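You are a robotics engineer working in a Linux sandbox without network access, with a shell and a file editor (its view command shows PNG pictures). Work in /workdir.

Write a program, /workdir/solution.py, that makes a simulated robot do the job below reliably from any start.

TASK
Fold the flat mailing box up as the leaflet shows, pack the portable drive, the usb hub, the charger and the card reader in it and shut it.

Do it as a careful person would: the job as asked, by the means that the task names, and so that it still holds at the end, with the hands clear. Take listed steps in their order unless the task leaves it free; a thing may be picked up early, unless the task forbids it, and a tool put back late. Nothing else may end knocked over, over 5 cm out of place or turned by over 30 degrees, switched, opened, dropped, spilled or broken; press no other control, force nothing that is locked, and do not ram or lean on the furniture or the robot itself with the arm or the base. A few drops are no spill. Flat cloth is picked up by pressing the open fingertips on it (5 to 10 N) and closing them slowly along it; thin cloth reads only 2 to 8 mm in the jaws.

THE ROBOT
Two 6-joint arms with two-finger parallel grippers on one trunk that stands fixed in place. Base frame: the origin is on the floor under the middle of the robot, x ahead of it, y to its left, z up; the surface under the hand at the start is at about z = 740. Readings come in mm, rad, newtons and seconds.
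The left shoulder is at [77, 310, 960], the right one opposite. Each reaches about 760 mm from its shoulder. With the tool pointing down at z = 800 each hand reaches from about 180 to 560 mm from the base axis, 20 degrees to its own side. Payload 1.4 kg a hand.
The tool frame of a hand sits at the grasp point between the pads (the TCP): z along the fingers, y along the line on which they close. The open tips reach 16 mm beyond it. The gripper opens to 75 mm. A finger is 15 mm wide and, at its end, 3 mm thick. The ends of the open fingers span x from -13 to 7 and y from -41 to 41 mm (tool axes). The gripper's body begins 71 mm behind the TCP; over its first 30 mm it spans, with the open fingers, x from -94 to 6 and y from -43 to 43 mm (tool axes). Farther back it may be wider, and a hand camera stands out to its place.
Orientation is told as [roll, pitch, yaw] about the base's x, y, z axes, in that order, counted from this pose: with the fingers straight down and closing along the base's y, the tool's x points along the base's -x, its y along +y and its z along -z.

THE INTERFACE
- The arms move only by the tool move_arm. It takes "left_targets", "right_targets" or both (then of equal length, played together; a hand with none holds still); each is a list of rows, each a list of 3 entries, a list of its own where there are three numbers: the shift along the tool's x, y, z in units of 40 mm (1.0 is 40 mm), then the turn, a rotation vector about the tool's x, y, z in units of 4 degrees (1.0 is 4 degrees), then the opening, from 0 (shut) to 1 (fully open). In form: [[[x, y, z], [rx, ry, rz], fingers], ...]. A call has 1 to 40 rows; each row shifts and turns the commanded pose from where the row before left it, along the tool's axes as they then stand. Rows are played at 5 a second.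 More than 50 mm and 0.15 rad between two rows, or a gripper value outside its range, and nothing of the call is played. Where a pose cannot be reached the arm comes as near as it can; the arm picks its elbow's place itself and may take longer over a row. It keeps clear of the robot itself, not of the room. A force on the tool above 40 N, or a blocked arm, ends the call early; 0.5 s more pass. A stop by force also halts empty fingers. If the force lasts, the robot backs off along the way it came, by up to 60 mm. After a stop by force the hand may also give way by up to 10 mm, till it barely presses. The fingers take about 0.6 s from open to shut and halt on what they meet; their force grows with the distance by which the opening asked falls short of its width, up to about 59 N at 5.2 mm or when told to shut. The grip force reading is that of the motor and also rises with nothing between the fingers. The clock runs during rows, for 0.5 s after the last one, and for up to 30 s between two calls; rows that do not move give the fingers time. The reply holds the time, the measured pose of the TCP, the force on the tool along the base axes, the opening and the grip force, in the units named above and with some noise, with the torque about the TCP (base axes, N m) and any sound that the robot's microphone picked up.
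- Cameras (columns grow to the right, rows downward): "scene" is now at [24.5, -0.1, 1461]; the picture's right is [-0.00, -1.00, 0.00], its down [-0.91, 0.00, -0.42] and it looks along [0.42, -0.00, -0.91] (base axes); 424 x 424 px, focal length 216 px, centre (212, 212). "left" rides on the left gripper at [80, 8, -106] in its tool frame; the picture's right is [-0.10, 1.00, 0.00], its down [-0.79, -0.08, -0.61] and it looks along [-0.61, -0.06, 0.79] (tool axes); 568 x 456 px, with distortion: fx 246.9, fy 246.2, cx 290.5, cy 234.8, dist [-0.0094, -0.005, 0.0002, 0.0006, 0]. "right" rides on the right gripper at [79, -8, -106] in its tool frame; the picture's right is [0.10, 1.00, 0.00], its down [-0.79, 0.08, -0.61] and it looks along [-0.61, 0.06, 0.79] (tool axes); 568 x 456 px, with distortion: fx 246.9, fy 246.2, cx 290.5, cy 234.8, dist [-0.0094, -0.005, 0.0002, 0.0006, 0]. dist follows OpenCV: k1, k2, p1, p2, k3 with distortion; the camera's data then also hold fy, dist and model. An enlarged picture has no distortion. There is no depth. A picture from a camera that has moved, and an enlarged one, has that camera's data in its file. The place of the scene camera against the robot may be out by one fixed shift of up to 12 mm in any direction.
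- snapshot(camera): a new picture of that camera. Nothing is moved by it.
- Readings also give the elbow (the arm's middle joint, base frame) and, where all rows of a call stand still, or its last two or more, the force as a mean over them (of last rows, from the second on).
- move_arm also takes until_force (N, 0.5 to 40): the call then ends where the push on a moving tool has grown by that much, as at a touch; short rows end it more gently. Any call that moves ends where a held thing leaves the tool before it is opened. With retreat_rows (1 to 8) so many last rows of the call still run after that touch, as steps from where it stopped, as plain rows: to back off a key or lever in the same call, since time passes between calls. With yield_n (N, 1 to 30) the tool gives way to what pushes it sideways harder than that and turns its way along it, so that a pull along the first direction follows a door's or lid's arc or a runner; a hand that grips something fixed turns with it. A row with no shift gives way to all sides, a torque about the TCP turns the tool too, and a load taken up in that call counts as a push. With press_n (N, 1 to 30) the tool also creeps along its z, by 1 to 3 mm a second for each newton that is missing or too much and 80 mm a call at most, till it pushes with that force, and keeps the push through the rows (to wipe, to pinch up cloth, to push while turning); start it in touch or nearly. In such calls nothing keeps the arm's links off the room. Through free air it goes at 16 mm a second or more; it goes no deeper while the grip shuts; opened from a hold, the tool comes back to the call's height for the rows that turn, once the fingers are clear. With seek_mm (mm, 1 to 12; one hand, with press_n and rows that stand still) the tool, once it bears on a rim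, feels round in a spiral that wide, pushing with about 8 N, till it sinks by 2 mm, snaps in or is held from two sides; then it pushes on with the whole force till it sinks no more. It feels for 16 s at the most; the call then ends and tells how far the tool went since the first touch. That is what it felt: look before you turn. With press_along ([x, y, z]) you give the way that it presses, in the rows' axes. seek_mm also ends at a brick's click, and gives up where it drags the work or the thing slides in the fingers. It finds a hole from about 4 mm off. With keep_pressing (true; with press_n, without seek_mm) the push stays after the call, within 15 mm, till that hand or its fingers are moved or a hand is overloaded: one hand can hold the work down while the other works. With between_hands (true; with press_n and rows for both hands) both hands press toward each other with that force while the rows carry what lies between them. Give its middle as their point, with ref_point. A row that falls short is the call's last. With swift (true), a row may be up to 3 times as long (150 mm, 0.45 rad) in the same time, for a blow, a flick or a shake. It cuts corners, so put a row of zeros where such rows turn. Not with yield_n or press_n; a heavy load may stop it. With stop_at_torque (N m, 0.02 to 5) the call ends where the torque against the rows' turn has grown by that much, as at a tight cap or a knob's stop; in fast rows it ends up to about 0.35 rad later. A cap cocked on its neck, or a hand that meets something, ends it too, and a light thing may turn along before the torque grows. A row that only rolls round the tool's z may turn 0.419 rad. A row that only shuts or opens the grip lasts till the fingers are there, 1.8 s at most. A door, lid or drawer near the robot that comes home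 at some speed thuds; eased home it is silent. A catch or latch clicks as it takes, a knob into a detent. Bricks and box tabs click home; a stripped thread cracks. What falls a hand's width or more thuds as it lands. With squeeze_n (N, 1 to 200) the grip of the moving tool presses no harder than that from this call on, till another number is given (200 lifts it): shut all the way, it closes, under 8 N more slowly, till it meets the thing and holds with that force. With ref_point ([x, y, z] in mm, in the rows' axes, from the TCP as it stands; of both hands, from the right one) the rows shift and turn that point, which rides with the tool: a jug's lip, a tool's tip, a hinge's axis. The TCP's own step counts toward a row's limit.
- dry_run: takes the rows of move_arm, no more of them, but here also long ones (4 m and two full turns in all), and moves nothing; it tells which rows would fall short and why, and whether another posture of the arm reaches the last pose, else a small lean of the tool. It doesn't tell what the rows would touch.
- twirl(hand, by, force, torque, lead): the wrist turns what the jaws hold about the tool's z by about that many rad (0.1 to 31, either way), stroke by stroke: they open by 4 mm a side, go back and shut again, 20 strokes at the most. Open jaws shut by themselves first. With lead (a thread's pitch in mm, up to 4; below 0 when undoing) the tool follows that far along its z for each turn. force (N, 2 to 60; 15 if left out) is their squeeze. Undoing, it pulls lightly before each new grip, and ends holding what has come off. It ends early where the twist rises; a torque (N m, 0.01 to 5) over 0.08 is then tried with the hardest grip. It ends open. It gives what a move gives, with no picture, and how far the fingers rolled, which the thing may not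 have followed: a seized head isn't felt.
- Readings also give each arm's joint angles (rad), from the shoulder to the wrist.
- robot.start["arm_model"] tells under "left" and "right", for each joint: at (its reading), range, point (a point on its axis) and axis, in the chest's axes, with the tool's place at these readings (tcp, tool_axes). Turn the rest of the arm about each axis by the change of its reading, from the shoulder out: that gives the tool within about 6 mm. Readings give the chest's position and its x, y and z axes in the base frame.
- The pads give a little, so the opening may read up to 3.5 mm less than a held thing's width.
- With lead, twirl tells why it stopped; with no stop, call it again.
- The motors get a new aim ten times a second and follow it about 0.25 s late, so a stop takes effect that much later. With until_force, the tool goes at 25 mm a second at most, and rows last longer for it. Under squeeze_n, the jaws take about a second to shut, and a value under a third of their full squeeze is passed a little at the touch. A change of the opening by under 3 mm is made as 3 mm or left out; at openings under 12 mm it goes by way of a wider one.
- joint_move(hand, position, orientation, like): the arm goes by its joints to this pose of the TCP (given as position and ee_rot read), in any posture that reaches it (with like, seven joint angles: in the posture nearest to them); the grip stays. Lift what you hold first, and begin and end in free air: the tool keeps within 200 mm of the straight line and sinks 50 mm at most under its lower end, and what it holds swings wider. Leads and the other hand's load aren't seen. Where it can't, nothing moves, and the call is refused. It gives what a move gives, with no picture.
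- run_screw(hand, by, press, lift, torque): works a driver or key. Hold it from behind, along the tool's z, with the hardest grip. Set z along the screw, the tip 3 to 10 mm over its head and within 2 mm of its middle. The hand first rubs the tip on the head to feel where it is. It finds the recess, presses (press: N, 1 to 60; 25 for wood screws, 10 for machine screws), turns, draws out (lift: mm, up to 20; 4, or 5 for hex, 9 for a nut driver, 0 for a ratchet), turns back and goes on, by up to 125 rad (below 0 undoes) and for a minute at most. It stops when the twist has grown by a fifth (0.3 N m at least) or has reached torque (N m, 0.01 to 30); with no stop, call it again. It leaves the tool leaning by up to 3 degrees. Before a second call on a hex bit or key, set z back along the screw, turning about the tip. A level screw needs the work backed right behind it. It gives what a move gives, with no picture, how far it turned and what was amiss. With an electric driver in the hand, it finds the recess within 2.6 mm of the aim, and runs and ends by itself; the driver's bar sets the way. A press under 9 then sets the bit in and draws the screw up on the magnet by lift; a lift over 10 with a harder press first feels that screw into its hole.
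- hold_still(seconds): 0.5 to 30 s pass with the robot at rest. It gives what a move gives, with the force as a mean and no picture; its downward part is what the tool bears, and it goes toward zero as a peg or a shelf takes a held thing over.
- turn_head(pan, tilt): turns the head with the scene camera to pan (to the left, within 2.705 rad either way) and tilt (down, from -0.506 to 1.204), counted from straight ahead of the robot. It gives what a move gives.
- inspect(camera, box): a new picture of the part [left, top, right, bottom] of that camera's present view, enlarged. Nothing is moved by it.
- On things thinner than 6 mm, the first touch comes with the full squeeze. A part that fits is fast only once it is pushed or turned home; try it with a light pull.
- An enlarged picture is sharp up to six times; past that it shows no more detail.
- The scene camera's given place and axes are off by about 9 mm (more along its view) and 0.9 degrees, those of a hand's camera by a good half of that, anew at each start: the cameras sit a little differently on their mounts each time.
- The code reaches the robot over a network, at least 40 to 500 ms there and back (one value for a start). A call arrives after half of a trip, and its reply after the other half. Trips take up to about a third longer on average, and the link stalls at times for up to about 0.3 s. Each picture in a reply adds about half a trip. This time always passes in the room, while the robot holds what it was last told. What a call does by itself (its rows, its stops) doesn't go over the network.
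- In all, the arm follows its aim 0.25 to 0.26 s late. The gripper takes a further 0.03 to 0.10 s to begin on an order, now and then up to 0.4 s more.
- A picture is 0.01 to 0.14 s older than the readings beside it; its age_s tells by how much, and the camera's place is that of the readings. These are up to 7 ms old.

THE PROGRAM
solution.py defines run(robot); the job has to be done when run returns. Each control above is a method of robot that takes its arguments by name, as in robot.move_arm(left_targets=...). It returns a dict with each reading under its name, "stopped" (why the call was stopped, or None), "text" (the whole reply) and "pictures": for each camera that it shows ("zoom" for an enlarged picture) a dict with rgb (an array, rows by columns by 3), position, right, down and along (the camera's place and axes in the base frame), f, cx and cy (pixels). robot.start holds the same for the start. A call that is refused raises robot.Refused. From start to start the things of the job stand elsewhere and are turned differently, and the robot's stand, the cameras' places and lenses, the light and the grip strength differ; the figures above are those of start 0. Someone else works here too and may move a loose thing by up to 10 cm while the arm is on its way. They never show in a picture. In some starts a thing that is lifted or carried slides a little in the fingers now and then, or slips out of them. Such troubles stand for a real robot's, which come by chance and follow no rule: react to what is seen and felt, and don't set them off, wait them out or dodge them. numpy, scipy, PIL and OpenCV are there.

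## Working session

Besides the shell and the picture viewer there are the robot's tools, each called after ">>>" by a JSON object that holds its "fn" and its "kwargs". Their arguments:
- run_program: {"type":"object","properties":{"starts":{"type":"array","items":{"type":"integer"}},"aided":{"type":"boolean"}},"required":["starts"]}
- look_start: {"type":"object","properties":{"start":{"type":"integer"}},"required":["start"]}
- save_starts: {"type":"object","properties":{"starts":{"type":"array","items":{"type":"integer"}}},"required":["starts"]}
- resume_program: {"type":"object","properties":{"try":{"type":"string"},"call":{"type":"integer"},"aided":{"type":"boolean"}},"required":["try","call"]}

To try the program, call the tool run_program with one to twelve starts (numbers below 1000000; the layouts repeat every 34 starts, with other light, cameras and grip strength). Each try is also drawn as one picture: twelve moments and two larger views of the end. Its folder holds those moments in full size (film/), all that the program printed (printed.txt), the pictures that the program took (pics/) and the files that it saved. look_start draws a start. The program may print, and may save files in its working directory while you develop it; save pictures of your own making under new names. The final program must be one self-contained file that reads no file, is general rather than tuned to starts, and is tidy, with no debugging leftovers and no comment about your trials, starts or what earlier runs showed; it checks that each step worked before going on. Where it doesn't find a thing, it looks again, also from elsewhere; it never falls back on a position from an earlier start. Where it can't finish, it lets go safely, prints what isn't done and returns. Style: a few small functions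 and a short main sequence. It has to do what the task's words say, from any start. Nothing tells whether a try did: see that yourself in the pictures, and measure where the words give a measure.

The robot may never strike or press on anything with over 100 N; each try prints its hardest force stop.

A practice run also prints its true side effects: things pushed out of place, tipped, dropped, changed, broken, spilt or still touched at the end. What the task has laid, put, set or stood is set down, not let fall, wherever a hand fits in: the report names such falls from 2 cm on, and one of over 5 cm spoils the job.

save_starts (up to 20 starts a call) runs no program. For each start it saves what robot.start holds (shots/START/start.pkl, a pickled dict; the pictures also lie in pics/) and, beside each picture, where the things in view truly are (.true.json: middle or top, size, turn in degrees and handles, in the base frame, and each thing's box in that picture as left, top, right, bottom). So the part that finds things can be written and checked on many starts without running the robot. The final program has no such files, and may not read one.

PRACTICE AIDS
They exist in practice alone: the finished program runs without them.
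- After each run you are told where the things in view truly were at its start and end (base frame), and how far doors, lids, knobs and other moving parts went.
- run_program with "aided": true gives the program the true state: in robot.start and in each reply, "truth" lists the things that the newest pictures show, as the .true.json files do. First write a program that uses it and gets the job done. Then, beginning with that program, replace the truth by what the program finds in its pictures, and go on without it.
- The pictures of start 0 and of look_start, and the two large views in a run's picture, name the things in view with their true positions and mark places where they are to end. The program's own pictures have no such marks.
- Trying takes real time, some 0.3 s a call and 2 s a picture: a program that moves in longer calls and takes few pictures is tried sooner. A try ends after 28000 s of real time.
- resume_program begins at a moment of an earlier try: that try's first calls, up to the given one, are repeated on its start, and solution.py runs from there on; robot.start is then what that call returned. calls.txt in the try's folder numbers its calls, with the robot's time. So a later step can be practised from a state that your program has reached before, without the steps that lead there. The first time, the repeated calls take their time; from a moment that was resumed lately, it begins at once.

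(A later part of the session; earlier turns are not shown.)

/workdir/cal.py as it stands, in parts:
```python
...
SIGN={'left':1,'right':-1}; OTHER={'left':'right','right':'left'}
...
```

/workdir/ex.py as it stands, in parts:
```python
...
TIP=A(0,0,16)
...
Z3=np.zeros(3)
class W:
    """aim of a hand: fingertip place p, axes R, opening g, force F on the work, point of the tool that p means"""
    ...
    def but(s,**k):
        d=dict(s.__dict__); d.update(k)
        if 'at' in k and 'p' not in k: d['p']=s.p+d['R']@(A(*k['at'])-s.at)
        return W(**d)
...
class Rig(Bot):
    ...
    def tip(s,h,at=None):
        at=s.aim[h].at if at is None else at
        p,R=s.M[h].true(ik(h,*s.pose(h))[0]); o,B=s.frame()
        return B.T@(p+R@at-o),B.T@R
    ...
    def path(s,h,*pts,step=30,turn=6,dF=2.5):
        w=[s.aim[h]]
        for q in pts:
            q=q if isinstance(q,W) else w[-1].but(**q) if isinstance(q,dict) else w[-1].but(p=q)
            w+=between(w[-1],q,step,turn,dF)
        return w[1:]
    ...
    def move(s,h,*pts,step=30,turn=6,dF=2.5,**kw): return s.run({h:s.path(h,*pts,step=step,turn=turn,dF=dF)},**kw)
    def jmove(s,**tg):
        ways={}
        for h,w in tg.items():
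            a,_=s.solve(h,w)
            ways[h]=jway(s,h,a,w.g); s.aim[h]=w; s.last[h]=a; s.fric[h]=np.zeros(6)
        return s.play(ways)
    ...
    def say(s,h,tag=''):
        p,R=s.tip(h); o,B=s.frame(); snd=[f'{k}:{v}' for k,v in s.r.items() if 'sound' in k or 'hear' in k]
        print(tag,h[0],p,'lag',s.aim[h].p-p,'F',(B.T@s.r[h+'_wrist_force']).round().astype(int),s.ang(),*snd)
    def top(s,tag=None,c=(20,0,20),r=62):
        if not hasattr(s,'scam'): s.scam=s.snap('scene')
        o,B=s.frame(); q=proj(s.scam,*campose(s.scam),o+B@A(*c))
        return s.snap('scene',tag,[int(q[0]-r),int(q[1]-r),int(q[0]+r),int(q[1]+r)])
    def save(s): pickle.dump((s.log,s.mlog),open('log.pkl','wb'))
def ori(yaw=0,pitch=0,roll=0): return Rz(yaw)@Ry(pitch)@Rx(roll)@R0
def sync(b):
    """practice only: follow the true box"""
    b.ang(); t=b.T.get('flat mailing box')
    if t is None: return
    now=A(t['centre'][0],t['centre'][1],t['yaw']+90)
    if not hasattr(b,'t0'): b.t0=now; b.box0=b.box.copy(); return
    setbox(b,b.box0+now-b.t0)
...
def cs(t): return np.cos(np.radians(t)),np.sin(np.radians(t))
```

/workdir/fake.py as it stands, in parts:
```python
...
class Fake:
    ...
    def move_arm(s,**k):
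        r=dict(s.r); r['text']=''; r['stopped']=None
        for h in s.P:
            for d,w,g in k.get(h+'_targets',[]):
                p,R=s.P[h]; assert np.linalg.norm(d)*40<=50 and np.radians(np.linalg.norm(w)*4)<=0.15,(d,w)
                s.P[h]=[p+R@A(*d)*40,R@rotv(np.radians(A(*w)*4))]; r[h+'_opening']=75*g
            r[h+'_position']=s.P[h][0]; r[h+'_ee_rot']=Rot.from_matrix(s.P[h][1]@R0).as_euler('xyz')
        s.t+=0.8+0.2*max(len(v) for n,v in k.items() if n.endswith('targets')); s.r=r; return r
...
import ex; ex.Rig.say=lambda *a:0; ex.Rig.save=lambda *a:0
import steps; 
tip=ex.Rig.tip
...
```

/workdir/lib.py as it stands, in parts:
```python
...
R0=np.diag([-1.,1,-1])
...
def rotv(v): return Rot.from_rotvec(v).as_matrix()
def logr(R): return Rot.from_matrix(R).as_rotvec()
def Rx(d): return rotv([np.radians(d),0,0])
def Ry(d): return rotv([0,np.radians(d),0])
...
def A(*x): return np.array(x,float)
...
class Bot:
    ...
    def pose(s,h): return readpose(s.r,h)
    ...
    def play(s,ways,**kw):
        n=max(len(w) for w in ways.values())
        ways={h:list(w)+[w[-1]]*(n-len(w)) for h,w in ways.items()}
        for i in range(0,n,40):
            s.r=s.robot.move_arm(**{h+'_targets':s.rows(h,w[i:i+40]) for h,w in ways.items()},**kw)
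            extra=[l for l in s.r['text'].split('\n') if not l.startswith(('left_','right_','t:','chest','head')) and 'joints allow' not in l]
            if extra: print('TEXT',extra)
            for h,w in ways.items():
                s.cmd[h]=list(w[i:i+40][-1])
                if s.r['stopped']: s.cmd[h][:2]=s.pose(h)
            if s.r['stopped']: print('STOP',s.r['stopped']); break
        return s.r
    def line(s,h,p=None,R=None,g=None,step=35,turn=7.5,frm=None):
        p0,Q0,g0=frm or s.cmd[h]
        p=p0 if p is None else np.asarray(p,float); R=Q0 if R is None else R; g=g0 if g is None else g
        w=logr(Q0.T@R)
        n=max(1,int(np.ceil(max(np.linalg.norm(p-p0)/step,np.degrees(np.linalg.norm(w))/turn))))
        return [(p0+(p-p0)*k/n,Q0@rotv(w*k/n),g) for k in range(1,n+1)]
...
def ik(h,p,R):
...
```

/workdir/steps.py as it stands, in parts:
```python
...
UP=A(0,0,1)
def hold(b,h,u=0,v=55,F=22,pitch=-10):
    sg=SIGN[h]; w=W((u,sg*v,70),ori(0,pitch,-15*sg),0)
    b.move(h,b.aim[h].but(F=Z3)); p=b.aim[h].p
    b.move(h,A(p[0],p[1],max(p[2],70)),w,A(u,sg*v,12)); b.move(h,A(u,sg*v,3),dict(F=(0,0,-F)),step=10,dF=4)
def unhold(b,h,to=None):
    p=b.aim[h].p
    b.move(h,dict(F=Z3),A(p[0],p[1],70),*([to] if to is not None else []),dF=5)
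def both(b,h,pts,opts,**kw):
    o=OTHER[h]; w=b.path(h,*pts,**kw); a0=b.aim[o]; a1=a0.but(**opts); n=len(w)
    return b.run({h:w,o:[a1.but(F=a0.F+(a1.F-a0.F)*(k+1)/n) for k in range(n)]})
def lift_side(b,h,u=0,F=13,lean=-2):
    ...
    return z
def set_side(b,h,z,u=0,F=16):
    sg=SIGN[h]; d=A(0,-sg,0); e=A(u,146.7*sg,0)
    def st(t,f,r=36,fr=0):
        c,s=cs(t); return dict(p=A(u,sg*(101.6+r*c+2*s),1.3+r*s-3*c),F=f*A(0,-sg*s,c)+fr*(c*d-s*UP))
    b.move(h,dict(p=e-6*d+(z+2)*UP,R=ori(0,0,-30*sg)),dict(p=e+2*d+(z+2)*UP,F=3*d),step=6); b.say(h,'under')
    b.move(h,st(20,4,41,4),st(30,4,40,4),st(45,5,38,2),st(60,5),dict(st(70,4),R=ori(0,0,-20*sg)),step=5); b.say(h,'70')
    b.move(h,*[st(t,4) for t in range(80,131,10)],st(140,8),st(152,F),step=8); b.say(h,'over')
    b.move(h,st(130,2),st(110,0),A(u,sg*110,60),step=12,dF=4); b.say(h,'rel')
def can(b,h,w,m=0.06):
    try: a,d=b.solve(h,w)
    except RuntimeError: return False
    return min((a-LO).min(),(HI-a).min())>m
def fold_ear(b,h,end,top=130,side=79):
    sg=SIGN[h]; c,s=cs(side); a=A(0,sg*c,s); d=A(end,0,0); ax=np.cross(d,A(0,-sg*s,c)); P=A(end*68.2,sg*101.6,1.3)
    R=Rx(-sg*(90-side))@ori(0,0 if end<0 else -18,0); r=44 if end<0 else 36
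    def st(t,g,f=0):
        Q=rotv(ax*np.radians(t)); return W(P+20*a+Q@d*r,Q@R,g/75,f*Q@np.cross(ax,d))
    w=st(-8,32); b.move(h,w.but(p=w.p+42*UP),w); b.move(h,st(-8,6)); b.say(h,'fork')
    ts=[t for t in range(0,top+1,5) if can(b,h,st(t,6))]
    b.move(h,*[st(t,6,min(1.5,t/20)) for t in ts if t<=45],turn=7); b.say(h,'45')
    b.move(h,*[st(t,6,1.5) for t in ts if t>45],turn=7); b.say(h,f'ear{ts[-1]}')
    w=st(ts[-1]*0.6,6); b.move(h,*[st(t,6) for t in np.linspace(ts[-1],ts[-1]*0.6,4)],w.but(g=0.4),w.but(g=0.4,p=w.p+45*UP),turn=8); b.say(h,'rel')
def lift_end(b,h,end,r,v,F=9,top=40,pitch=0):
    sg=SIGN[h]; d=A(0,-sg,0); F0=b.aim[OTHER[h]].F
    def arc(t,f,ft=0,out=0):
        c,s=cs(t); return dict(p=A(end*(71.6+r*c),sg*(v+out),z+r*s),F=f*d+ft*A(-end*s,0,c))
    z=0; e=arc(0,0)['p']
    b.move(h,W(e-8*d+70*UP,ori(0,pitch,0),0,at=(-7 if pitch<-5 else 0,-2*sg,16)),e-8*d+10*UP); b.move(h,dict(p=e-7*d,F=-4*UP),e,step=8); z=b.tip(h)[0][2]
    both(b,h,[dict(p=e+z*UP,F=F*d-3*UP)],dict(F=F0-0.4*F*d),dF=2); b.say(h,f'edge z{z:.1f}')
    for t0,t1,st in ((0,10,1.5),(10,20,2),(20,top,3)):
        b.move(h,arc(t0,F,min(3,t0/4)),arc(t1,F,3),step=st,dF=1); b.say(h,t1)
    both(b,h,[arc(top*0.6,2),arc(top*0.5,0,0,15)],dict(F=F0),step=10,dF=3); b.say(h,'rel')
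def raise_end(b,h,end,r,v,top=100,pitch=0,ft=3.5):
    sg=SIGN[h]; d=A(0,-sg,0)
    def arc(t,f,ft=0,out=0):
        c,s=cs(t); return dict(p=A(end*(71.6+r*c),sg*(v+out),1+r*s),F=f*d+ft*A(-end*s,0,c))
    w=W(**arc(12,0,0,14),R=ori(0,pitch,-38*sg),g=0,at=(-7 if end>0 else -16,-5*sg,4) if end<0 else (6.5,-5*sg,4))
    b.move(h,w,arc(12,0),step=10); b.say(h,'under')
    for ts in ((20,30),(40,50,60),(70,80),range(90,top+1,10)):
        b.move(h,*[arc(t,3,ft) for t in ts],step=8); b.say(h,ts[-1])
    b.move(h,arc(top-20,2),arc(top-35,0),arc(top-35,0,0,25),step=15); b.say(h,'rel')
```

```bash
cd /workdir && cat >> ex.py <<'E'
def resync(b,h,up=0):
    """make the commanded pose known again"""
    if up:
        p,R,g=b.cmd[h]; b.go(h,p+A(0,0,up))
    p,R=b.pose(h)
    b.r=b.robot.joint_move(hand=h,position=p.tolist(),orientation=Rot.from_matrix(R@R0).as_euler('xyz').tolist(),like=b.r[h+'_joint angles'])
    g=b.cmd[h][2]; g=0 if g<0.02 else g
    b.cmd[h]=[p,R,g]; b.aim[h]=W(*b.tip(h,TIP),g); b.last[h]=ik(h,p,R)[0]; b.fric[h]=np.zeros(6)
    print('resync',h,b.pose(h)[0]-p,np.degrees(logr(b.pose(h)[1]@R.T)))
E
python3 - <<'E'
import re
s=open('/workdir/steps.py').read()
i=s.index('def raise_end')
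s=s[:i]+'''def raise_end(b,h,end,r,v,top=100,pitch=0,ft=6,t0=10):
    sg=SIGN[h]; d=A(0,-sg,0)
    def arc(t,f,ft=0,out=0):
        c,s=cs(t); return dict(p=A(end*(71.6+r*c+1.3*s),sg*(v+out),1+r*s-1.3*c),F=f*d+ft*A(-end*s,0,c))
    w=W(**arc(t0,0,0,18),R=ori(0,pitch,-38*sg),g=0,at=(-15,-5*sg,8) if end<0 else (6.5,-5*sg,8))
    b.move(h,w,step=10); b.say(h,'beside'); b.move(h,arc(t0,2),step=10); b.say(h,'under')
    for ts in ((20,30),(40,50,60),(70,80),range(90,top+1,10)):
        b.move(h,*[arc(t,4 if t<50 else 2,ft) for t in ts],step=6); b.say(h,ts[-1])
    b.move(h,arc(top-20,1,2),arc(top-45,0),arc(top-60,0),arc(top-60,0,0,25),step=15); b.say(h,'rel')
'''
s=s.replace("b.move(h,arc(t0,F,min(3,t0/4)),arc(t1,F,3),step=st,dF=1)","b.move(h,arc(t0,F,min(ft,t0/3)),arc(t1,F,ft),step=st,dF=1)").replace("top=40,pitch=0):","top=40,pitch=0,ft=4):")
open('/workdir/steps.py','w').write(s)
E
cat > solution.py <<'E'
import sys; sys.path.insert(0,'/workdir')
from steps import *
def run(robot):
    b=Rig(robot,'/workdir/cal0.pkl')
    try: go(b)
    finally: b.save()
def go(b):
    resync(b,'left',60); resync(b,'right'); b.top(); 
    b.move('right',W((-100,-130,80),ori(),0),turn=8); sync(b); b.say('right')
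    hold(b,'left',u=-35,v=35); b.say('left'); print('FRONT')
    lift_end(b,'right',-1,60,97,F=14,top=45); b.top()
    raise_end(b,'right',-1,42,101); b.top()
E
sed -i 's/^import steps; /import steps; steps.resync=lambda *a:0/' fake.py; python3 fake.py
```

```text
TEXT ['']
TEXT ['']
TEXT ['']
TEXT ['']
FRONT
TEXT ['']
TEXT ['']
TEXT ['']
TEXT ['']
TEXT ['']
TEXT ['']
TEXT ['']
TEXT ['']
TEXT ['']
TEXT ['']
TEXT ['']
TEXT ['']
TEXT ['']
TEXT ['']
ok 38.0
```

>>> {"fn": "resume_program", "kwargs": {"try": "runs/021_start0", "call": 58, "aided": true}}

```text
start 0: the program ran to its end; ended at 171 s after 25 calls; force stops 0; side effects: parcel is still touched; picture: runs/022_start0/film.png
truly, at the start (base frame, mm): flat mailing box middle [350.0, -32.0, 741.0], turned -90.0 degrees; portable drive middle [295.0, 263.0, 748.0], turned -107.0 degrees; flat mailing box inside top [352.0, -32.0, 743.0], turned -90.0 degrees; usb hub middle [529.0, 177.0, 749.0], turned -27.0 degrees; charger middle [278.0, -281.0, 750.0], turned 28.0 degrees; card reader middle [498.0, -258.0, 748.0], turned -143.0 degrees; key brush middle [245.0, 445.0, 781.0], turned -90.0 degrees; lens pen middle [245.0, 505.0, 773.0], turned -90.0 degrees; flat mailing box right side middle [350.0, -156.0, 741.0], turned to 0.0 degrees (shut 90.0, open 0.0); flat mailing box right front ear middle [253.0, -156.0, 741.0], turned to -0.0 degrees (shut 90.0, open 0.0); air bulb middle [245.0, 385.0, 784.0], turned -90.0 degrees; flat mailing box front wall middle [256.0, -32.0, 741.0], turned to -0.0 degrees (shut 90.0, open 0.0); flat mailing box wall top middle [230.0, -32.0, 741.0], turned to -0.0 degrees (shut 90.0, open 0.0); flat mailing box inner wall middle [205.0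, -32.0, 741.0], turned to 0.0 degrees (shut 90.0, open 0.0); flat mailing box right back ear middle [444.0, -156.0, 741.0], turned to 0.0 degrees (shut 90.0, open 0.0); flat mailing box back wall middle [445.0, -32.0, 741.0], turned to -0.0 degrees (shut 90.0, open 0.0)
truly, at the end (base frame, mm): flat mailing box middle [348.0, -31.0, 741.0], turned -90.0 degrees; portable drive middle [295.0, 263.0, 748.0], turned -107.0 degrees; flat mailing box inside top [350.0, -31.0, 743.0], turned -90.0 degrees; usb hub middle [529.0, 177.0, 749.0], turned -27.0 degrees; charger middle [278.0, -281.0, 750.0], turned 28.0 degrees; card reader middle [498.0, -258.0, 748.0], turned -143.0 degrees; flat mailing box right front ear middle [250.0, -142.0, 762.0], turned to 3.3 degrees (shut 90.0, open 0.0); flat mailing box front wall middle [254.0, -30.0, 742.0], turned to 2.2 degrees (shut 90.0, open 0.0); flat mailing box left front ear middle [258.0, 64.0, 769.0], turned to 37.5 degrees (shut 90.0, open 0.0); flat mailing box left side middle [349.0, 79.0, 762.0], turned to 67.5 degrees (shut 90.0, open 0.0); flat mailing box wall top middle [228.0, -30.0, 743.0], turned to 1.1 degrees (shut 90.0, open 0.0); flat mailing box inner wall middle [202.0, -30.0, 745.0], turned to -0.0 degrees (shut 90.0, open 0.0); flat mailing box left back ear middle [426.0, 57.0, 771.0], turned to 68.4 degrees (shut 90.0, open 0.0); flat mailing box right side middle [347.0, -144.0, 761.0], turned to 59.3 degrees (shut 90.0, open 0.0); flat mailing box back wall middle [442.0, -32.0, 741.0], turned to 0.0 degrees (shut 90.0, open 0.0); flat mailing box right back ear middle [426.0, -125.0, 773.0], turned to 65.9 degrees (shut 90.0, open 0.0)
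truly, parts that move: flat mailing box right side turns from 90 (shut) to 0 (open) degrees: 0 at the start, 0 to 144.7 on the way, 59.3 at the end; flat mailing box right front ear turns from 90 (shut) to 0 (open) degrees: -0 at the start, -21.2 to 79.2 on the way, 3.3 at the end; flat mailing box front wall turns from 90 (shut) to 0 (open) degrees: -0 at the start, -0 to 15.6 on the way, 2.2 at the end; flat mailing box wall top turns from 90 (shut) to 0 (open) degrees: -0 at the start, -1.8 to 1.2 on the way, 1.1 at the end; flat mailing box inner wall turns from 90 (shut) to 0 (open) degrees: 0 at the start, 0 to 0 on the way, -0 at the end; flat mailing box right back ear turns from 90 (shut) to 0 (open) degrees: 0 at the start, -21.2 to 130.5 on the way, 65.9 at the end; flat mailing box back wall turns from 90 (shut) to 0 (open) degrees: -0 at the start, -0 to 0.1 on the way, 0 at the end; flat mailing box left side turns from 90 (shut) to 0 (open) degrees: 0 at the start, 0 to 146.4 on the way, 67.5 at the end
resync left [ 2.  -0.5  1. ] [-0.3 -0.5  0.1]
resync right [-0.5  0.3 -0.2] [-0.1  0.1  0.1]
 r [ -99.2 -129.3   82.4] lag [-0.8 -0.7 -2.4] F [ 0 -1 -2] LBE=68 LFE=37 LS=72 RBE=66 RFE=38 RS=76 | 348,-30,741 y0 t0
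 l [-36.   37.2   3.1] lag [ 1.  -2.2 -0.1] F [-1  4 29] LBE=68 LFE=37 LS=72 RBE=66 RFE=38 RS=76 | 348,-30,741 y0 t0
FRONT
TEXT ["right hand out of reach, approached as far as the arm can: row 2 (row 2: the arm would meet the robot's body; short by 5.0 mm and 0.0 rad)"]
edge z2.4 r [-131.   -91.8    4.5] lag [-0.6 -5.2 -2.1] F [ -1 -11  -2] FW=2 LBE=68 LFE=37 LS=72 RBE=66 RFE=49 RS=84 WT=-2 | 348,-30,741 y0 t0
10 r [-129.   -91.2   17.3] lag [-1.7 -5.8 -4.4] F [ -1 -10  -6] FW=16 LBE=68 LFE=37 LS=72 RBE=66 RFE=42 RS=75 WT=-2 | 348,-30,741 y-1 t0
20 r [-84.1 -16.9  59.3] lag [-43.9 -80.1 -36.3] F [1 0 0] FW=2 LBE=68 LFE=38 LS=68 RBE=66 RFE=38 RS=76 WT=1 | 347,-30,741 y-1 t0
45 r [-66.1 -15.5  81.1] lag [-47.9 -81.5 -36.3] F [0 0 0] FW=2 LBE=68 LFE=38 LS=68 RBE=66 RFE=38 RS=76 WT=1 | 347,-30,741 y-1 t0
rel r [-128.2 -115.6   29.3] lag [ 1.1  3.6 -3.9] F [0 1 0] FW=2 LBE=68 LFE=38 LS=68 RBE=66 RFE=-12 RS=68 WT=1 | 348,-30,741 y-1 t0
TEXT ["right hand out of reach, approached as far as the arm can: row 5 (row 5: the arm would meet the robot's body; short by 4.0 mm and 0.105 rad)"]
beside r [-115.3 -113.5   27.2] lag [  2.1  -5.5 -20.2] F [0 2 4] FW=2 LBE=68 LFE=38 LS=68 RBE=66 RFE=-6 RS=52 WT=1 | 348,-31,741 y0 t0
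TEXT ["right hand out of reach, approached as far as the arm can: row 1 (row 1: the arm would meet the robot's body; short by 10.0 mm and 0.0 rad)"]
under r [-115.6 -112.8   26.2] lag [  2.4  11.8 -19.2] F [1 1 4] FW=2 LBE=68 LFE=38 LS=68 RBE=66 RFE=-6 RS=52 WT=1 | 348,-31,741 y0 t0
30 r [-84.2 -97.2  44.9] lag [-24.5  -3.8 -24. ] F [ 0  0 -2] FW=2 LBE=68 LFE=38 LS=68 RBE=66 RFE=3 RS=59 WT=1 | 348,-31,741 y0 t0
60 r [-56.9 -97.2  61.4] lag [-36.8  -3.8 -24.7] F [0 1 0] FW=2 LBE=68 LFE=38 LS=68 RBE=66 RFE=3 RS=59 WT=1 | 348,-31,741 y0 t0
80 r [ -41.9 -101.5   62. ] lag [-38.2   0.5 -19.9] F [-1  0  0] FW=2 LBE=68 LFE=38 LS=68 RBE=66 RFE=3 RS=59 WT=1 | 348,-31,741 y0 t0
100 r [ -27.9 -105.2   59.3] lag [-37.7   4.2 -16.7] F [0 0 0] FW=2 LBE=68 LFE=38 LS=68 RBE=66 RFE=3 RS=59 WT=1 | 348,-31,741 y0 t0
rel r [-107.3 -141.7   46.9] lag [  2.7  15.7 -19.9] F [2 1 0] FW=2 LBE=68 LFE=38 LS=68 RBE=66 RFE=3 RS=59 WT=1 | 348,-31,741 y0 t0
```

```bash
cd /workdir && python3 - <<'E'
from ex import *
L,M=pickle.load(open('runs/022_start0/log.pkl','rb'))
for h,ac,am,F,T in M:
    if h=='right':
        pc,Rc=fk(h,ac); pm,Rm=fk(h,am)
        print(pc+Rc@TIP,np.degrees(Rot.from_matrix(Rc@R0).as_euler('xyz')),'|',pm+Rm@TIP,np.degrees(Rot.from_matrix(Rm@R0).as_euler('xyz')),'cam',pm+Rm@A(80,-8,-106))
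D=pickle.load(open('cal0.pkl','rb')); print(D['box']); 
np.set_printoptions(precision=2); print(D['right'].x, D['left'].x)
E
grep -l "robot's body" runs/*/printed.txt; cat runs/019*/printed.txt | cut -c1-200 | head -40
```

```text
[ 252.5 -162.2  822.7] [-0.4 -0.4  0. ] | [ 250.2 -163.   820.9] [-0.5 -0.  -0.4] cam [ 170.2 -169.4  943. ]
[ 213.4 -142.2  744.3] [-1.   1.1 -0.6] | [ 216.6 -141.3  748. ] [-0.7  0.6 -0.5] cam [ 137.9 -147.1  871. ]
[ 217.4 -133.4  733. ] [-1.4  0.5 -0.6] | [ 215.2 -142.6  740.4] [-1.2  1.  -0.5] cam [ 137.3 -147.4  863.9]
[256.9 -39.6 766.8] [19.8 -5.4 -1.8] | [ 218.6 -126.5  742.3] [ 2.5  0.2 -1.2] cam [ 138.7 -138.1  864.1]
[262.6 -37.3 786.1] [21.  -6.  -1.7] | [ 220.6 -126.   755.1] [ 2.9  0.1 -1.5] cam [ 140.5 -138.   876.7]
[269.1 -37.1 797.3] [21.2 -7.  -2. ] | [265.9 -50.6 796.8] [20.3 -6.6 -1.5] cam [172.3 -98.  898.5]
[290.7 -38.3 820.6] [21.2 -9.1 -2.5] | [283.8 -49.3 818.8] [20.7 -7.7 -2.4] cam [187.6 -96.  918.3]
[ 223.4 -148.3  764.6] [-0.2 -0.1 -0.5] | [ 221.5 -150.8  767.3] [ 0.8  0.2 -0.4] cam [ 141.8 -159.9  889.4]
[ 216.6 -151.2  732.6] [38.1  2.  -0.3] | [ 219.2 -147.4  755.4] [22.2  1.7 -0.5] cam [ 142.1 -200.3  867.7]
[ 217.6 -128.4  734.6] [38.9  1.8 -0.1] | [ 218.9 -146.8  754.4] [22.1  1.7 -0.4] cam [ 141.9 -199.6  866.7]
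[ 259.5 -111.   771.8] [45.  -5.4 -0. ] | [ 251.6 -131.1  771.6] [25.  -4.   1.9] cam [ 166.3 -192.7  873. ]
[ 287.5 -117.8  784. ] [42.7 -8.4 -1. ] | [ 279.5 -131.5  787.6] [22.9 -7.2  2.1] cam [ 188.5 -189.8  885.9]
[ 300.7 -122.3  780.5] [41.1 -8.  -1.2] | [ 294.6 -136.   788.1] [21.4 -7.7  1.8] cam [ 202.2 -190.9  887.1]
[ 313.8 -126.4  776.2] [39.6 -7.8 -1.2] | [ 308.6 -140.   785.6] [19.9 -7.4  1.9] cam [ 216.5 -192.1  886.4]
[ 231.8 -157.2  755.1] [38.3  1.4 -0.3] | [ 227.1 -176.7  775.4] [18.6  1.8 -0.5] cam [ 150.2 -222.5  890.9]
[371.  -32.2   0.2]
[-0.21  0.56  0.67 -1.23  0.61  0.83 22.71  1.22  7.11 -0.03 -0.57  0.07 -4.27 -4.25 -0.91  0.26 -0.58  0.3  -0.    0.03  0.02  0.49  1.55  0.32] [ 0.32  0.48  0.57 -7.99 -0.9   4.05 -7.3   3.37 10.37 -0.06 -1.49  0.1   3.77  0.45 -3.12 -0.12  0.13  0.34  0.    0.11 -0.16  0.39  1.03  2.35]
runs/018_start0/printed.txt
runs/019_start0/printed.txt
runs/021_start0/printed.txt
runs/022_start0/printed.txt
90 0 0 0 (220, "right hand would fall short: row 2 (row 2: the arm would meet the robot's body; short by 12.0 mm and 0.0 rad; no clear posture reaches the last pose f")
90 0 0 50 (220, "right hand would fall short: row 2 (row 2: the arm would meet the robot's body; short by 7.0 mm and 0.0 rad; no clear posture reaches the last pose fr")
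90 0 10 0 (240, "right hand would fall short: row 2 (row 2: the arm would meet the robot's body; short by 4.0 mm and 0.0 rad; no clear posture reaches the last pose fr")
90 0 10 50 (230, "right hand would fall short: row 2 (row 2: the arm would meet the robot's body; short by 12.0 mm and 0.0 rad; no clear posture reaches the last pose f")
90 0 20 0 (250, "right hand would fall short: row 2 (row 2: the arm would meet the robot's body; short by 5.0 mm and 0.0 rad; no clear posture reaches the last pose fr")
90 0 20 50 (250, "right hand would fall short: row 2 (row 2: the arm would meet the robot's body; short by 5.0 mm and 0.0 rad; no clear posture reaches the last pose fr")
0 0 0 0 (160, "right hand would fall short: row 2 (row 2: the arm would meet the robot's body; short by 14.0 mm and 0.0 rad; no clear posture reaches the last pose f")
0 0 0 50 (160, "right hand would fall short: row 2 (row 2: the arm would meet the robot's body; short by 13.0 mm and 0.0 rad; no clear posture reaches the last pose f")
0 -20 0 0 (300, "right hand would fall short: row 2 (row 2: the arm would meet the robot's body; short by 11.0 mm and 0.0 rad; no clear posture reaches the last pose f")
0 -20 0 50 (190, "right hand would fall short: row 2 (row 2: the arm would meet the robot's body; short by 8.0 mm and 0.0 rad; no clear posture reaches the last pose fr")
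45 0 0 0 (210, "right hand would fall short: row 2 (row 2: the arm would meet the robot's body; short by 4.0 mm and 0.0 rad; no clear posture reaches the last pose fr")
45 0 0 50 (200, "right hand would fall short: row 2 (row 2: the arm would meet the robot's body; short by 11.0 mm and 0.0 rad; no clear posture reaches the last pose f")
45 -20 0 0 (260, "right hand would fall short: row 2 (row 2: the arm would meet the robot's body; short by 7.0 mm and 0.0 rad; no clear posture reaches the last pose fr")
45 -20 0 50 (220, "right hand would fall short: row 2 (row 2: the arm would meet the robot's body; short by 10.0 mm and 0.0 rad; no clear posture reaches the last pose f")
edge z1.0 r [  -2.7 -141.1    1.5] lag [ 2.7 -5.6 -0.5] F [  0 -12   4]  | 350,-32,741 y0 t0
32 r [  -2.3 -137.8   17.6] lag [ 2.3 -2.   7.3] F [  0 -13   0] RS=20 | 350,-32,741 y0 t0
rel r [  -3.3 -155.3   10.2] lag [3.3 0.6 3.8] F [2 0 0] RS=5 | 350,-32,741 y0 t0
under r [  -3.1 -142.2    3.5] lag [ 3.1 -2.5 -1.5] F [-1 -8  3] RS=5 | 350,-32,741 y0 t0
60 r [  -2.4 -133.2   28.4] lag [ 2.4 11.9  2.6] F [ 0 -8  0] RS=39 | 350,-32,741 y0 t0
over r [ -0.7 -75.5  21.2] lag [0.7 4.1 0.7] F [-2 -8 13] RBE=-15 RFE=-15 RS=142 | 350,-32,741 y0 t0
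rel r [   0.4 -110.7   60. ] lag [-0.4  0.7 -0. ] F [-1  0 -2] RBE=-5 RFE=-5 RS=75 | 350,-32,741 y0 t0
edge z-0.0 l [ -1.4 141.2   0.1] lag [ 1.4  5.5 -0.2] F [ 0 11  2] RBE=-5 RFE=-5 RS=74 | 350,-32,741 y0 t0
32 l [ -1.6 138.9  12.3] lag [ 1.6  0.9 11.5] F [ 0 14 -1] LS=16 RBE=-5 RFE=-5 RS=74 | 350,-32,741 y0 t0
rel l [ -0.1 155.4  12.6] lag [ 0.1 -0.7  1.4] F [ 1 -1  0] LS=2 RBE=-5 RFE=-5 RS=74 | 350,-32,741 y0 t0
under l [  1.  143.    2.8] lag [-1.   1.7 -1.9] F [0 8 1] RBE=-5 RFE=-5 RS=74 | 350,-32,741 y0 t0
60 l [  3.6 101.7  44.5] lag [ -3.6  19.7 -13.6] F [ 0  0 -1] LS=3 RBE=-5 RFE=-5 RS=74 | 350,-32,741 y0 t0
over l [ 7.4 53.4  4.6] lag [-7.4 18.  17.3] F [-2  1  1] LS=3 RBE=-5 RFE=-5 RS=74 | 350,-32,741 y0 t0
rel l [ -2.6 112.   58. ] lag [ 2.6 -2.   2. ] F [ 2 -1 -1] LS=3 RBE=-5 RFE=-5 RS=74 | 350,-32,741 y0 t0
ear l [-35.3  90.3  25.1] lag [ 0.7 -7.7  1.9] F [ 1 -1  0] LS=3 RBE=-5 RFE=-5 RS=74 | 350,-32,741 y0 t0
rel l [-35.2  67.3  65.3] lag [ 0.5 -1.2 -0.3] F [ 0  0 -1] LS=3 RBE=-5 RFE=-5 RS=74 | 350,-32,741 y0 t0
ear l [28.6 90.8 22.9] lag [ 6.1 -8.2  4.1] F [ 2 -1  0] LS=3 RBE=-5 RFE=-5 RS=74 | 350,-32,741 y0 t0
rel l [35.1 65.8 66.2] lag [-0.4  0.3 -1.2] F [0 0 0] LS=3 RBE=-5 RFE=-5 RS=74 | 350,-32,741 y0 t0
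ear r [ -60.9 -103.    26.3] lag [26.2 20.4  0.7] F [-2 -3  2] LS=3 RBE=-5 RFE=3 RS=107 | 359,-34,741 y3 t0
rel r [-30.9 -70.8  68.5] lag [-3.8  4.7 -3.5] F [0 0 0] LS=3 RBE=-5 RFE=2 RS=76 | 359,-34,741 y3 t0
ear r [ 41.7 -97.3  28.5] lag [-7.  14.7 -1.5] F [ 1 -1  1] LS=3 RFE=1 RS=105 | 357,-34,741 y3 t0
rel r [ 35.8 -68.3  63.8] lag [-1.1  2.2  1.2] F [1 0 0] LS=3 RFE=1 RS=76 | 357,-34,741 y3 t0
```

```bash
cd /workdir && python3 - <<'E'
s=open('/workdir/steps.py').read()
i=s.index('def lift_end'); j=s.index('def raise_end')
s=s[:i]+'''def lift_end(b,h,end,r,v,F=9,top=40,pitch=0,ft=4,lean=8):
    sg=SIGN[h]; d=A(0,-sg,0); F0=b.aim[OTHER[h]].F
    def arc(t,f,ft=0,out=0):
        c,s=cs(t); return dict(p=A(end*(71.6+r*c),sg*(v+out),z+r*s),F=f*d+ft*A(-end*s,0,c))
    z=0; e=arc(0,0)['p']
    b.move(h,W(e-8*d+70*UP,ori(0,pitch,-lean*sg),0,at=(0,-2*sg,16)),e-8*d+10*UP); b.move(h,dict(p=e-7*d,F=-4*UP),e,step=8); z=b.tip(h)[0][2]
    both(b,h,[dict(p=e+z*UP,F=F*d-3*UP)],dict(F=F0-0.4*F*d),dF=2); b.say(h,f'edge z{z:.1f}')
    for t0 in range(0,top,10):
        b.move(h,arc(t0,F,min(ft,t0/3)),arc(t0+10,F,ft),step=2 if t0<20 else 3,dF=1); b.say(h,t0+10)
        if b.aim[h].p[1]*sg-b.tip(h)[0][1]*sg>20: break
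    both(b,h,[arc(top*0.6,2),arc(top*0.5,0,0,15)],dict(F=F0),step=10,dF=3); b.say(h,'rel')
'''+s[j:]
open('/workdir/steps.py','w').write(s)
s=open('/workdir/solution.py').read()
i=s.index("    lift_end")
s=s[:i]+"    lift_end(b,'right',-1,62,97,F=15,top=80,pitch=7,ft=3.5); b.top()\n"
open('/workdir/solution.py','w').write(s)
E
sed -i "s/r\['text'\]=''/r['text']='t:'/" fake.py; python3 fake.py
```

```text
FRONT
ok 33.2
```

>>> {"fn": "resume_program", "kwargs": {"try": "runs/021_start0", "call": 58, "aided": true}}

```text
start 0: the program ran to its end; ended at 159 s after 17 calls; force stops 0; side effects: parcel is still touched; picture: runs/023_start0/film.png
truly, at the start (base frame, mm): flat mailing box middle [350.0, -32.0, 741.0], turned -90.0 degrees; portable drive middle [295.0, 263.0, 748.0], turned -107.0 degrees; flat mailing box inside top [352.0, -32.0, 743.0], turned -90.0 degrees; usb hub middle [529.0, 177.0, 749.0], turned -27.0 degrees; charger middle [278.0, -281.0, 750.0], turned 28.0 degrees; card reader middle [498.0, -258.0, 748.0], turned -143.0 degrees; key brush middle [245.0, 445.0, 781.0], turned -90.0 degrees; lens pen middle [245.0, 505.0, 773.0], turned -90.0 degrees; flat mailing box right side middle [350.0, -156.0, 741.0], turned to 0.0 degrees (shut 90.0, open 0.0); flat mailing box right front ear middle [253.0, -156.0, 741.0], turned to -0.0 degrees (shut 90.0, open 0.0); air bulb middle [245.0, 385.0, 784.0], turned -90.0 degrees; flat mailing box front wall middle [256.0, -32.0, 741.0], turned to -0.0 degrees (shut 90.0, open 0.0); flat mailing box wall top middle [230.0, -32.0, 741.0], turned to -0.0 degrees (shut 90.0, open 0.0); flat mailing box inner wall middle [205.0, -32.0, 741.0], turned to 0.0 degrees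 (shut 90.0, open 0.0); flat mailing box right back ear middle [444.0, -156.0, 741.0], turned to 0.0 degrees (shut 90.0, open 0.0); flat mailing box back wall middle [445.0, -32.0, 741.0], turned to -0.0 degrees (shut 90.0, open 0.0)
truly, at the end (base frame, mm): flat mailing box middle [347.0, -31.0, 741.0], turned -91.0 degrees; portable drive middle [295.0, 263.0, 748.0], turned -107.0 degrees; flat mailing box inside top [349.0, -31.0, 743.0], turned -91.0 degrees; usb hub middle [529.0, 177.0, 749.0], turned -27.0 degrees; charger middle [278.0, -281.0, 750.0], turned 28.0 degrees; card reader middle [498.0, -258.0, 748.0], turned -143.0 degrees; flat mailing box right front ear middle [255.0, -119.0, 768.0], turned to 38.1 degrees (shut 90.0, open 0.0); flat mailing box front wall middle [253.0, -29.0, 743.0], turned to 4.7 degrees (shut 90.0, open 0.0); flat mailing box left front ear middle [259.0, 68.0, 770.0], turned to 37.5 degrees (shut 90.0, open 0.0); flat mailing box left side middle [350.0, 82.0, 761.0], turned to 61.8 degrees (shut 90.0, open 0.0); flat mailing box wall top middle [227.0, -28.0, 745.0], turned to 1.2 degrees (shut 90.0, open 0.0); flat mailing box inner wall middle [202.0, -28.0, 748.0], turned to -1.0 degrees (shut 90.0, open 0.0); flat mailing box right side middle [345.0, -138.0, 763.0], turned to 74.3 degrees (shut 90.0, open 0.0); flat mailing box left back ear middle [427.0, 59.0, 772.0], turned to 68.4 degrees (shut 90.0, open 0.0); flat mailing box back wall middle [442.0, -33.0, 741.0], turned to 0.0 degrees (shut 90.0, open 0.0); flat mailing box right back ear middle [424.0, -118.0, 769.0], turned to 66.0 degrees (shut 90.0, open 0.0)
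truly, parts that move: flat mailing box right side turns from 90 (shut) to 0 (open) degrees: 0 at the start, 0 to 92.4 on the way, 74.3 at the end; flat mailing box right front ear turns from 90 (shut) to 0 (open) degrees: -0 at the start, -0 to 46.8 on the way, 38.1 at the end; flat mailing box front wall turns from 90 (shut) to 0 (open) degrees: -0 at the start, -0 to 21.8 on the way, 4.7 at the end; flat mailing box wall top turns from 90 (shut) to 0 (open) degrees: -0 at the start, -0.8 to 1.2 on the way, 1.2 at the end; flat mailing box inner wall turns from 90 (shut) to 0 (open) degrees: 0 at the start, -2.2 to 0 on the way, -1 at the end; flat mailing box right back ear turns from 90 (shut) to 0 (open) degrees: 0 at the start, 0 to 66 on the way, 66 at the end; flat mailing box back wall turns from 90 (shut) to 0 (open) degrees: -0 at the start, -0 to 0.1 on the way, 0 at the end; flat mailing box left side turns from 90 (shut) to 0 (open) degrees: 72.5 at the start, 61.8 to 72.5 on the way, 61.8 at the end
resync left [ 2.9 -1.1  2.5] [-0.3 -0.6  0.1]
resync right [-0.5  0.2 -0.2] [-0.1  0.   0.1]
 r [ -99.5 -129.9   82.6] lag [-0.5 -0.1 -2.6] F [ 0 -1 -1] LBE=68 LFE=37 LS=72 RBE=66 RFE=38 RS=76 | 348,-30,742 y0 t0
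 l [-35.5  36.8   3. ] lag [ 0.5 -1.8 -0. ] F [-1  3 28] LBE=68 LFE=37 LS=72 RBE=66 RFE=38 RS=76 | 348,-30,741 y0 t0
FRONT
edge z3.1 r [-135.6  -91.4    4.3] lag [ 2.  -5.6 -1.3] F [ -2 -12   1] LBE=68 LFE=37 LS=72 RBE=66 RFE=47 RS=92 | 348,-30,741 y0 t0
10 r [-135.1  -90.    15.6] lag [ 2.5 -7.  -1.7] F [ -2 -12  -5] FW=11 IW=-2 LBE=68 LFE=37 LS=72 RBE=66 RFE=41 RS=80 WT=-1 | 348,-30,741 y-1 t0
20 r [-132.3  -89.6   26.2] lag [ 2.4 -7.4 -1.9] F [ -2 -13  -7] FW=22 IW=-2 LBE=68 LFE=40 LS=65 RBE=66 RFE=44 RS=69 | 347,-30,741 y-1 t0
30 r [-80.2 -18.   71.3] lag [-45.  -79.  -37.3] F [1 1 0] FW=5 IW=-1 LBE=68 LFE=38 LS=62 RBE=66 RFE=38 RS=74 WT=1 | 347,-31,741 y-1 t0
rel r [-119.5 -112.4   43.3] lag [ 0.4  0.4 -0.4] F [0 0 0] FW=5 IW=-1 LBE=68 LFE=38 LS=62 RBE=66 RFE=38 RS=74 WT=1 | 347,-31,741 y-1 t0
```

```bash
cd /workdir && python3 - <<'E'
s=open('/workdir/steps.py').read()
s=s.replace("def set_side(b,h,z,u=0,F=16):","def set_side(b,h,z,u=0,F=22,top=164):").replace("st(140,8),st(152,F),step=8)","st(140,8),st(150,F*0.7),st(top,F),step=8)")
i=s.index('def fold_ear'); j=s.index('def lift_end')
s=s[:i]+'''def wall_frame(h,side):
    sg=SIGN[h]; c,s=cs(side); return A(0,sg*c,s),A(0,-sg*s,c),Rx(-sg*(90-side))
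def fold_ear(b,h,end,top=160,side=82,r=38,hgt=27):
    sg=SIGN[h]; a,n,L=wall_frame(h,side); d=A(end,0,0); ax=np.cross(d,n); P=A(end*68.2,sg*101.6,1.3)
    def st(t,g,f=0,ahead=0):
        Q=rotv(ax*np.radians(t)); lean=(20 if end<0 else -10)*np.clip(1-t/90,0,1)
        R=L@Ry(lean)@ori(0 if end>0 else 180)
        return W(P+hgt*a+Q@d*r,rotv(ax*np.radians(t+ahead))@R,g/75,f*Q@np.cross(ax,d),at=(3,0,16))
    def ok(t,g,f=0):
        return next(w for k in (0,4,8,12,16,20,24,28,32) for w in [st(t,g,f,k)] if can(b,h,w) and can(b,h,w.but(p=w.p+40*UP)))
    w=ok(-10,36); b.jmove(**{h:w.but(p=w.p+45*UP)}); b.move(h,w); b.say(h,'down')
    b.move(h,ok(0,20),ok(10,10),ok(20,6),turn=7); b.say(h,'fork')
    ts=[t for t in range(25,top+1,5) if can(b,h,st(t,6,1.5))]
    b.move(h,*[st(t,6,1.5) for t in ts if t<=90],turn=7); b.say(h,'90')
    b.move(h,*[st(t,6,1.5) for t in ts if t>90],turn=7); b.say(h,f'ear{ts[-1]}')
    w=st(ts[-1]*0.58,6); b.move(h,*[st(t,6) for t in np.linspace(ts[-1],ts[-1]*0.58,6)],w.but(g=0.4),w.but(g=0.4,p=w.p+40*UP),turn=8); b.say(h,'rel')
def pinch_ear(b,h,side=85,r=34,hgt=24):
    sg=SIGN[h]; a,n,L=wall_frame(h,side); d=A(1,0,0); P=A(68.2,sg*101.6,1.3); R=L@ori(0,-8)
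    def st(t,out,g=None):
        c,s=cs(t); gap=r*s+out+2.6
        return W(P+hgt*a+d*r*c+n*(gap/2-out-1.3),R,(gap if g is None else g)/75,at=(6.5,0,16))
    w=st(55,12); b.jmove(**{h:w.but(p=w.p+40*UP)}); b.move(h,w); b.say(h,'down')
    b.move(h,st(70,10),st(90,8),st(110,5),st(130,2),step=8); b.say(h,'130')
    b.move(h,st(145,0),st(160,0),st(175,0,0),st(175,0,0),st(175,0,0),step=8); b.say(h,f"flat {b.r[h+'_opening']}")
    w=st(130,4); b.move(h,st(160,2),st(145,3),w,st(110,4),st(90,4),st(75,4),step=10); b.move(h,b.aim[h].p+40*UP); b.say(h,'rel')
def grip_side(b,h,u=0,side=84,F=3):
    sg=SIGN[h]; a,n,L=wall_frame(h,side); w=W(A(u,sg*101.6,1.3)+22*a,L@ori(0,-8),0.5)
    b.move(h,w.but(p=w.p+50*UP),w); b.move(h,dict(g=0)); b.move(h,dict(F=-F*UP)); b.say(h,f"grip {b.r[h+'_opening']}")
def ungrip(b,h):
    b.move(h,dict(F=Z3),dict(g=0.4),dict(g=0.4),dict(g=0.4),b.aim[h].p+50*UP)
'''+s[j:]
open('/workdir/steps.py','w').write(s)
E
cat > solution.py <<'E'
import sys; sys.path.insert(0,'/workdir')
from steps import *
def run(robot):
    b=Rig(robot,'/workdir/cal0.pkl')
    try: go(b)
    finally: b.save()
def go(b):
    b.robot.turn_head(pan=0,tilt=1.0)
    b.jmove(left=W((0,160,70),ori(0,0,-15),0),right=W((0,-158,70),ori(0,0,0),0))
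    b.top(); b.move('left',A(0,160,69)); sync(b)
    hold(b,'left'); set_side(b,'right',lift_side(b,'right'))
    unhold(b,'left',A(0,150,70)); hold(b,'right',v=60); sync(b)
    set_side(b,'left',lift_side(b,'left')); b.top(); print('EARS')
    grip_side(b,'left'); unhold(b,'right',A(0,-110,75)); sync(b)
    fold_ear(b,'right',1); fold_ear(b,'right',-1); pinch_ear(b,'right'); b.top()
    grip_side(b,'right'); ungrip(b,'left'); sync(b)
    fold_ear(b,'left',1); fold_ear(b,'left',-1); pinch_ear(b,'left'); b.top()
E
python3 fake.py
```

```text
EARSTraceback (most recent call last):
  File "/workdir/fake.py", line 21, in <module>
    f=Fake(); runpy.run_path('solution.py')['run'](f); print('ok',f.t)
              ~~~~~~~~~~~~~~~~~~~~~~~~~~~~~~~~~~~~^^^
  File "solution.py", line 5, in run
    try: go(b)
         ~~^^^
  File "solution.py", line 15, in go
    fold_ear(b,'right',1); fold_ear(b,'right',-1); pinch_ear(b,'right'); b.top()
                           ~~~~~~~~^^^^^^^^^^^^^^
  File "/workdir/steps.py", line 44, in fold_ear
    w=ok(-10,36); b.jmove(**{h:w.but(p=w.p+45*UP)}); b.move(h,w); b.say(h,'down')
  File "/workdir/steps.py", line 43, in ok
    return next(w for k in (0,4,8,12,16,20,24,28,32) for w in [st(t,g,f,k)] if can(b,h,w) and can(b,h,w.but(p=w.p+40*UP)))
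StopIteration
```

```bash
cd /workdir && python3 - <<'E'
from steps import *
for bx,by in ((340,0),(350,-32),(375,0),(375,-60),(375,40)):
  for h in SIGN:
    sg=SIGN[h]; end=-1; a,n,L=wall_frame(h,82); d=A(end,0,0); ax=np.cross(d,n); P=A(end*68.2,sg*101.6,1.3)
    o=[]
    for lean in (0,20):
      for t in (0,20,40):
        Q=rotv(ax*np.radians(t)); R=Q@L@Ry(lean)@ori(180); p=P+27*a+d*38+A(bx,by,740)-R@A(3,0,16)
        q,m=ik(h,p,R); o.append(np.degrees(q[[0,3,4,5]]).round().astype(int).tolist())
    print(bx,by,h,o)
E
```

```text
340 0 left [[-53, 17, -5, -127], [-55, 18, -5, -105], [-55, 20, -5, -84], [-41, 39, -19, -142], [-40, 33, -23, -122], [-40, 25, -26, -101]]
340 0 right [[53, 17, 5, 127], [55, 18, 5, 105], [55, 20, 5, 84], [41, 39, 19, 142], [40, 33, 23, 122], [40, 25, 26, 101]]
350 -32 left [[-56, 19, -4, -124], [-57, 20, -4, -102], [-57, 22, -4, -82], [-45, 40, -19, -138], [-44, 34, -24, -118], [-44, 25, -26, -97]]
350 -32 right [[45, 18, 6, 135], [48, 18, 5, 112], [49, 20, 5, 91], [34, 41, 17, 149], [33, 36, 22, 130], [32, 29, 26, 109]]
375 0 left [[-46, 19, -6, -133], [-48, 20, -5, -111], [-49, 22, -5, -91], [-37, 43, -18, -147], [-36, 38, -23, -127], [-35, 30, -26, -106]]
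375 0 right [[46, 19, 6, 133], [48, 20, 5, 111], [49, 22, 5, 91], [37, 43, 18, 147], [36, 38, 23, 127], [35, 30, 26, 106]]
375 -60 left [[-55, 21, -5, -125], [-56, 23, -4, -104], [-56, 25, -4, -83], [-45, 44, -20, -138], [-45, 37, -24, -118], [-44, 28, -26, -96]]
375 -60 right [[34, 19, 7, 146], [37, 20, 6, 122], [39, 21, 6, 101], [26, 44, 15, 158], [24, 40, 21, 139], [24, 34, 25, 119]]
375 40 left [[-39, 19, -6, -141], [-41, 20, -6, -118], [-43, 21, -6, -97], [-30, 43, -16, -154], [-28, 39, -22, -135], [-28, 32, -25, -114]]
375 40 right [[52, 20, 5, 127], [54, 22, 5, 106], [54, 24, 5, 86], [43, 44, 19, 141], [42, 37, 23, 120], [41, 29, 26, 99]]
```

```bash
cd /workdir && python3 - <<'E'
s=open('/workdir/steps.py').read()
i=s.index('def fold_ear'); j=s.index('def pinch_ear')
s=s[:i]+'''def fold_ear(b,h,end,start=-12,top=160,flip=False,side=82,hgt=26):
    sg=SIGN[h]; a,n,L=wall_frame(h,side); d=A(end,0,0); ax=np.cross(d,n); P=A(end*68.2,sg*101.6,1.3)
    r=47 if end<0 and not flip else 35
    def st(t,g,f=0,ahead=0):
        Q=rotv(ax*np.radians(t)); lean=(18 if flip else -10 if end>0 else 0)*np.clip((110-t)/70,0,1)
        R=L@Ry(lean)@ori(180*flip)
        return W(P+hgt*a+Q@d*r,rotv(ax*np.radians(t+ahead))@R,g/75,f*Q@np.cross(ax,d),at=(3,0,16))
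    def ok(t,g,f=0):
        return next(w for k in range(0,33,3) for w in [st(t,g,f,k)] if can(b,h,w) and can(b,h,w.but(p=w.p+45*UP)))
    w=ok(start,36); b.jmove(**{h:w.but(p=w.p+45*UP)}); b.move(h,w); b.say(h,'down')
    b.move(h,ok(start+5,20),ok(start+12,10),ok(start+20,6),turn=7); b.say(h,'fork')
    ts=[t for t in range(start+25,top+1,5) if can(b,h,st(t,6,1.5))]
    b.move(h,*[st(t,6,1.5) for t in ts],turn=7); b.say(h,f'ear{ts[-1]}')
    e=0.57*(ts[-1]-10); w=ok(e,6); b.move(h,*[ok(t,6) for t in np.linspace(ts[-1],e,6)],w.but(g=0.4),w.but(g=0.4,p=w.p+45*UP),turn=8); b.say(h,'rel')
    return int(e)
def ears(b,h):
    fold_ear(b,h,1); pinch_ear(b,h); fold_ear(b,h,-1,fold_ear(b,h,-1),flip=True)
'''+s[j:]
open('/workdir/steps.py','w').write(s)
s=open('/workdir/solution.py').read()
for h in ('right','left'): s=s.replace(f"fold_ear(b,'{h}',1); fold_ear(b,'{h}',-1); pinch_ear(b,'{h}')",f"ears(b,'{h}')")
open('/workdir/solution.py','w').write(s)
E
python3 fake.py
```

```text
EARSTraceback (most recent call last):
  File "/workdir/fake.py", line 21, in <module>
    f=Fake(); runpy.run_path('solution.py')['run'](f); print('ok',f.t)
              ~~~~~~~~~~~~~~~~~~~~~~~~~~~~~~~~~~~~^^^
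  File "solution.py", line 5, in run
    try: go(b)
         ~~^^^
  File "solution.py", line 15, in go
    ears(b,'right'); b.top()
    ~~~~^^^^^^^^^^^
  File "/workdir/steps.py", line 52, in ears
    fold_ear(b,h,1); pinch_ear(b,h); fold_ear(b,h,-1,fold_ear(b,h,-1),flip=True)
                                     ~~~~~~~~^^^^^^^^^^^^^^^^^^^^^^^^^^^^^^^^^^^
  File "/workdir/steps.py", line 49, in fold_ear
    e=0.57*(ts[-1]-10); w=ok(e,6); b.move(h,*[ok(t,6) for t in np.linspace(ts[-1],e,6)],w.but(g=0.4),w.but(g=0.4,p=w.p+45*UP),turn=8); b.say(h,'rel')
                                   ~~~~~~^^^^^^^^^^^^^^^^^^^^^^^^^^^^^^^^^^^^^^^^^^^^^^^^^^^^^^^^^^^^^^^^^^^^^^^^^^^^^^^^^^^^^^^^^^^^
  File "/workdir/ex.py", line 53, in move
    def move(s,h,*pts,step=30,turn=6,dF=2.5,**kw): return s.run({h:s.path(h,*pts,step=step,turn=turn,dF=dF)},**kw)
                                                          ~~~~~^^^^^^^^^^^^^^^^^^^^^^^^^^^^^^^^^^^^^^^^^^^^^^^^^^^
  File "/workdir/ex.py", line 48, in run
    r=s.play(out,**kw)
  File "/workdir/lib.py", line 27, in play
    s.r=s.robot.move_arm(**{h+'_targets':s.rows(h,w[i:i+40]) for h,w in ways.items()},**kw)
        ~~~~~~~~~~~~~~~~^^^^^^^^^^^^^^^^^^^^^^^^^^^^^^^^^^^^^^^^^^^^^^^^^^^^^^^^^^^^^^^^^^^
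  File "/workdir/fake.py", line 12, in move_arm
    p,R=s.P[h]; assert np.linalg.norm(d)*40<=50 and np.radians(np.linalg.norm(w)*4)<=0.15,(d,w)
                       ^^^^^^^^^^^^^^^^^^^^^^^^^^^^^^^^^^^^^^^^^^^^^^^^^^^^^^^^^^^^^^^^^^
AssertionError: ([-0.0833058577707659, 0.16978216891442127, -0.10895384165416042], [0.106571303782445, -0.22288975445000964, -2.1420847885942575])
```

```bash
cd /workdir && python3 - <<'E'
s=open('/workdir/lib.py').read()
s=s.replace("""        n=max(len(w) for w in ways.values())
        ways={h:list(w)""","""        ways={h:[q for a,c in zip([s.cmd[h]]+list(w),w) for q in s.line(h,*c,step=48,turn=8.4,frm=a)] for h,w in ways.items()}
        n=max(len(w) for w in ways.values())
        ways={h:list(w)""")
open('/workdir/lib.py','w').write(s)
E
python3 fake.py
```

```text
EARS
ok 212.99999999999997
```

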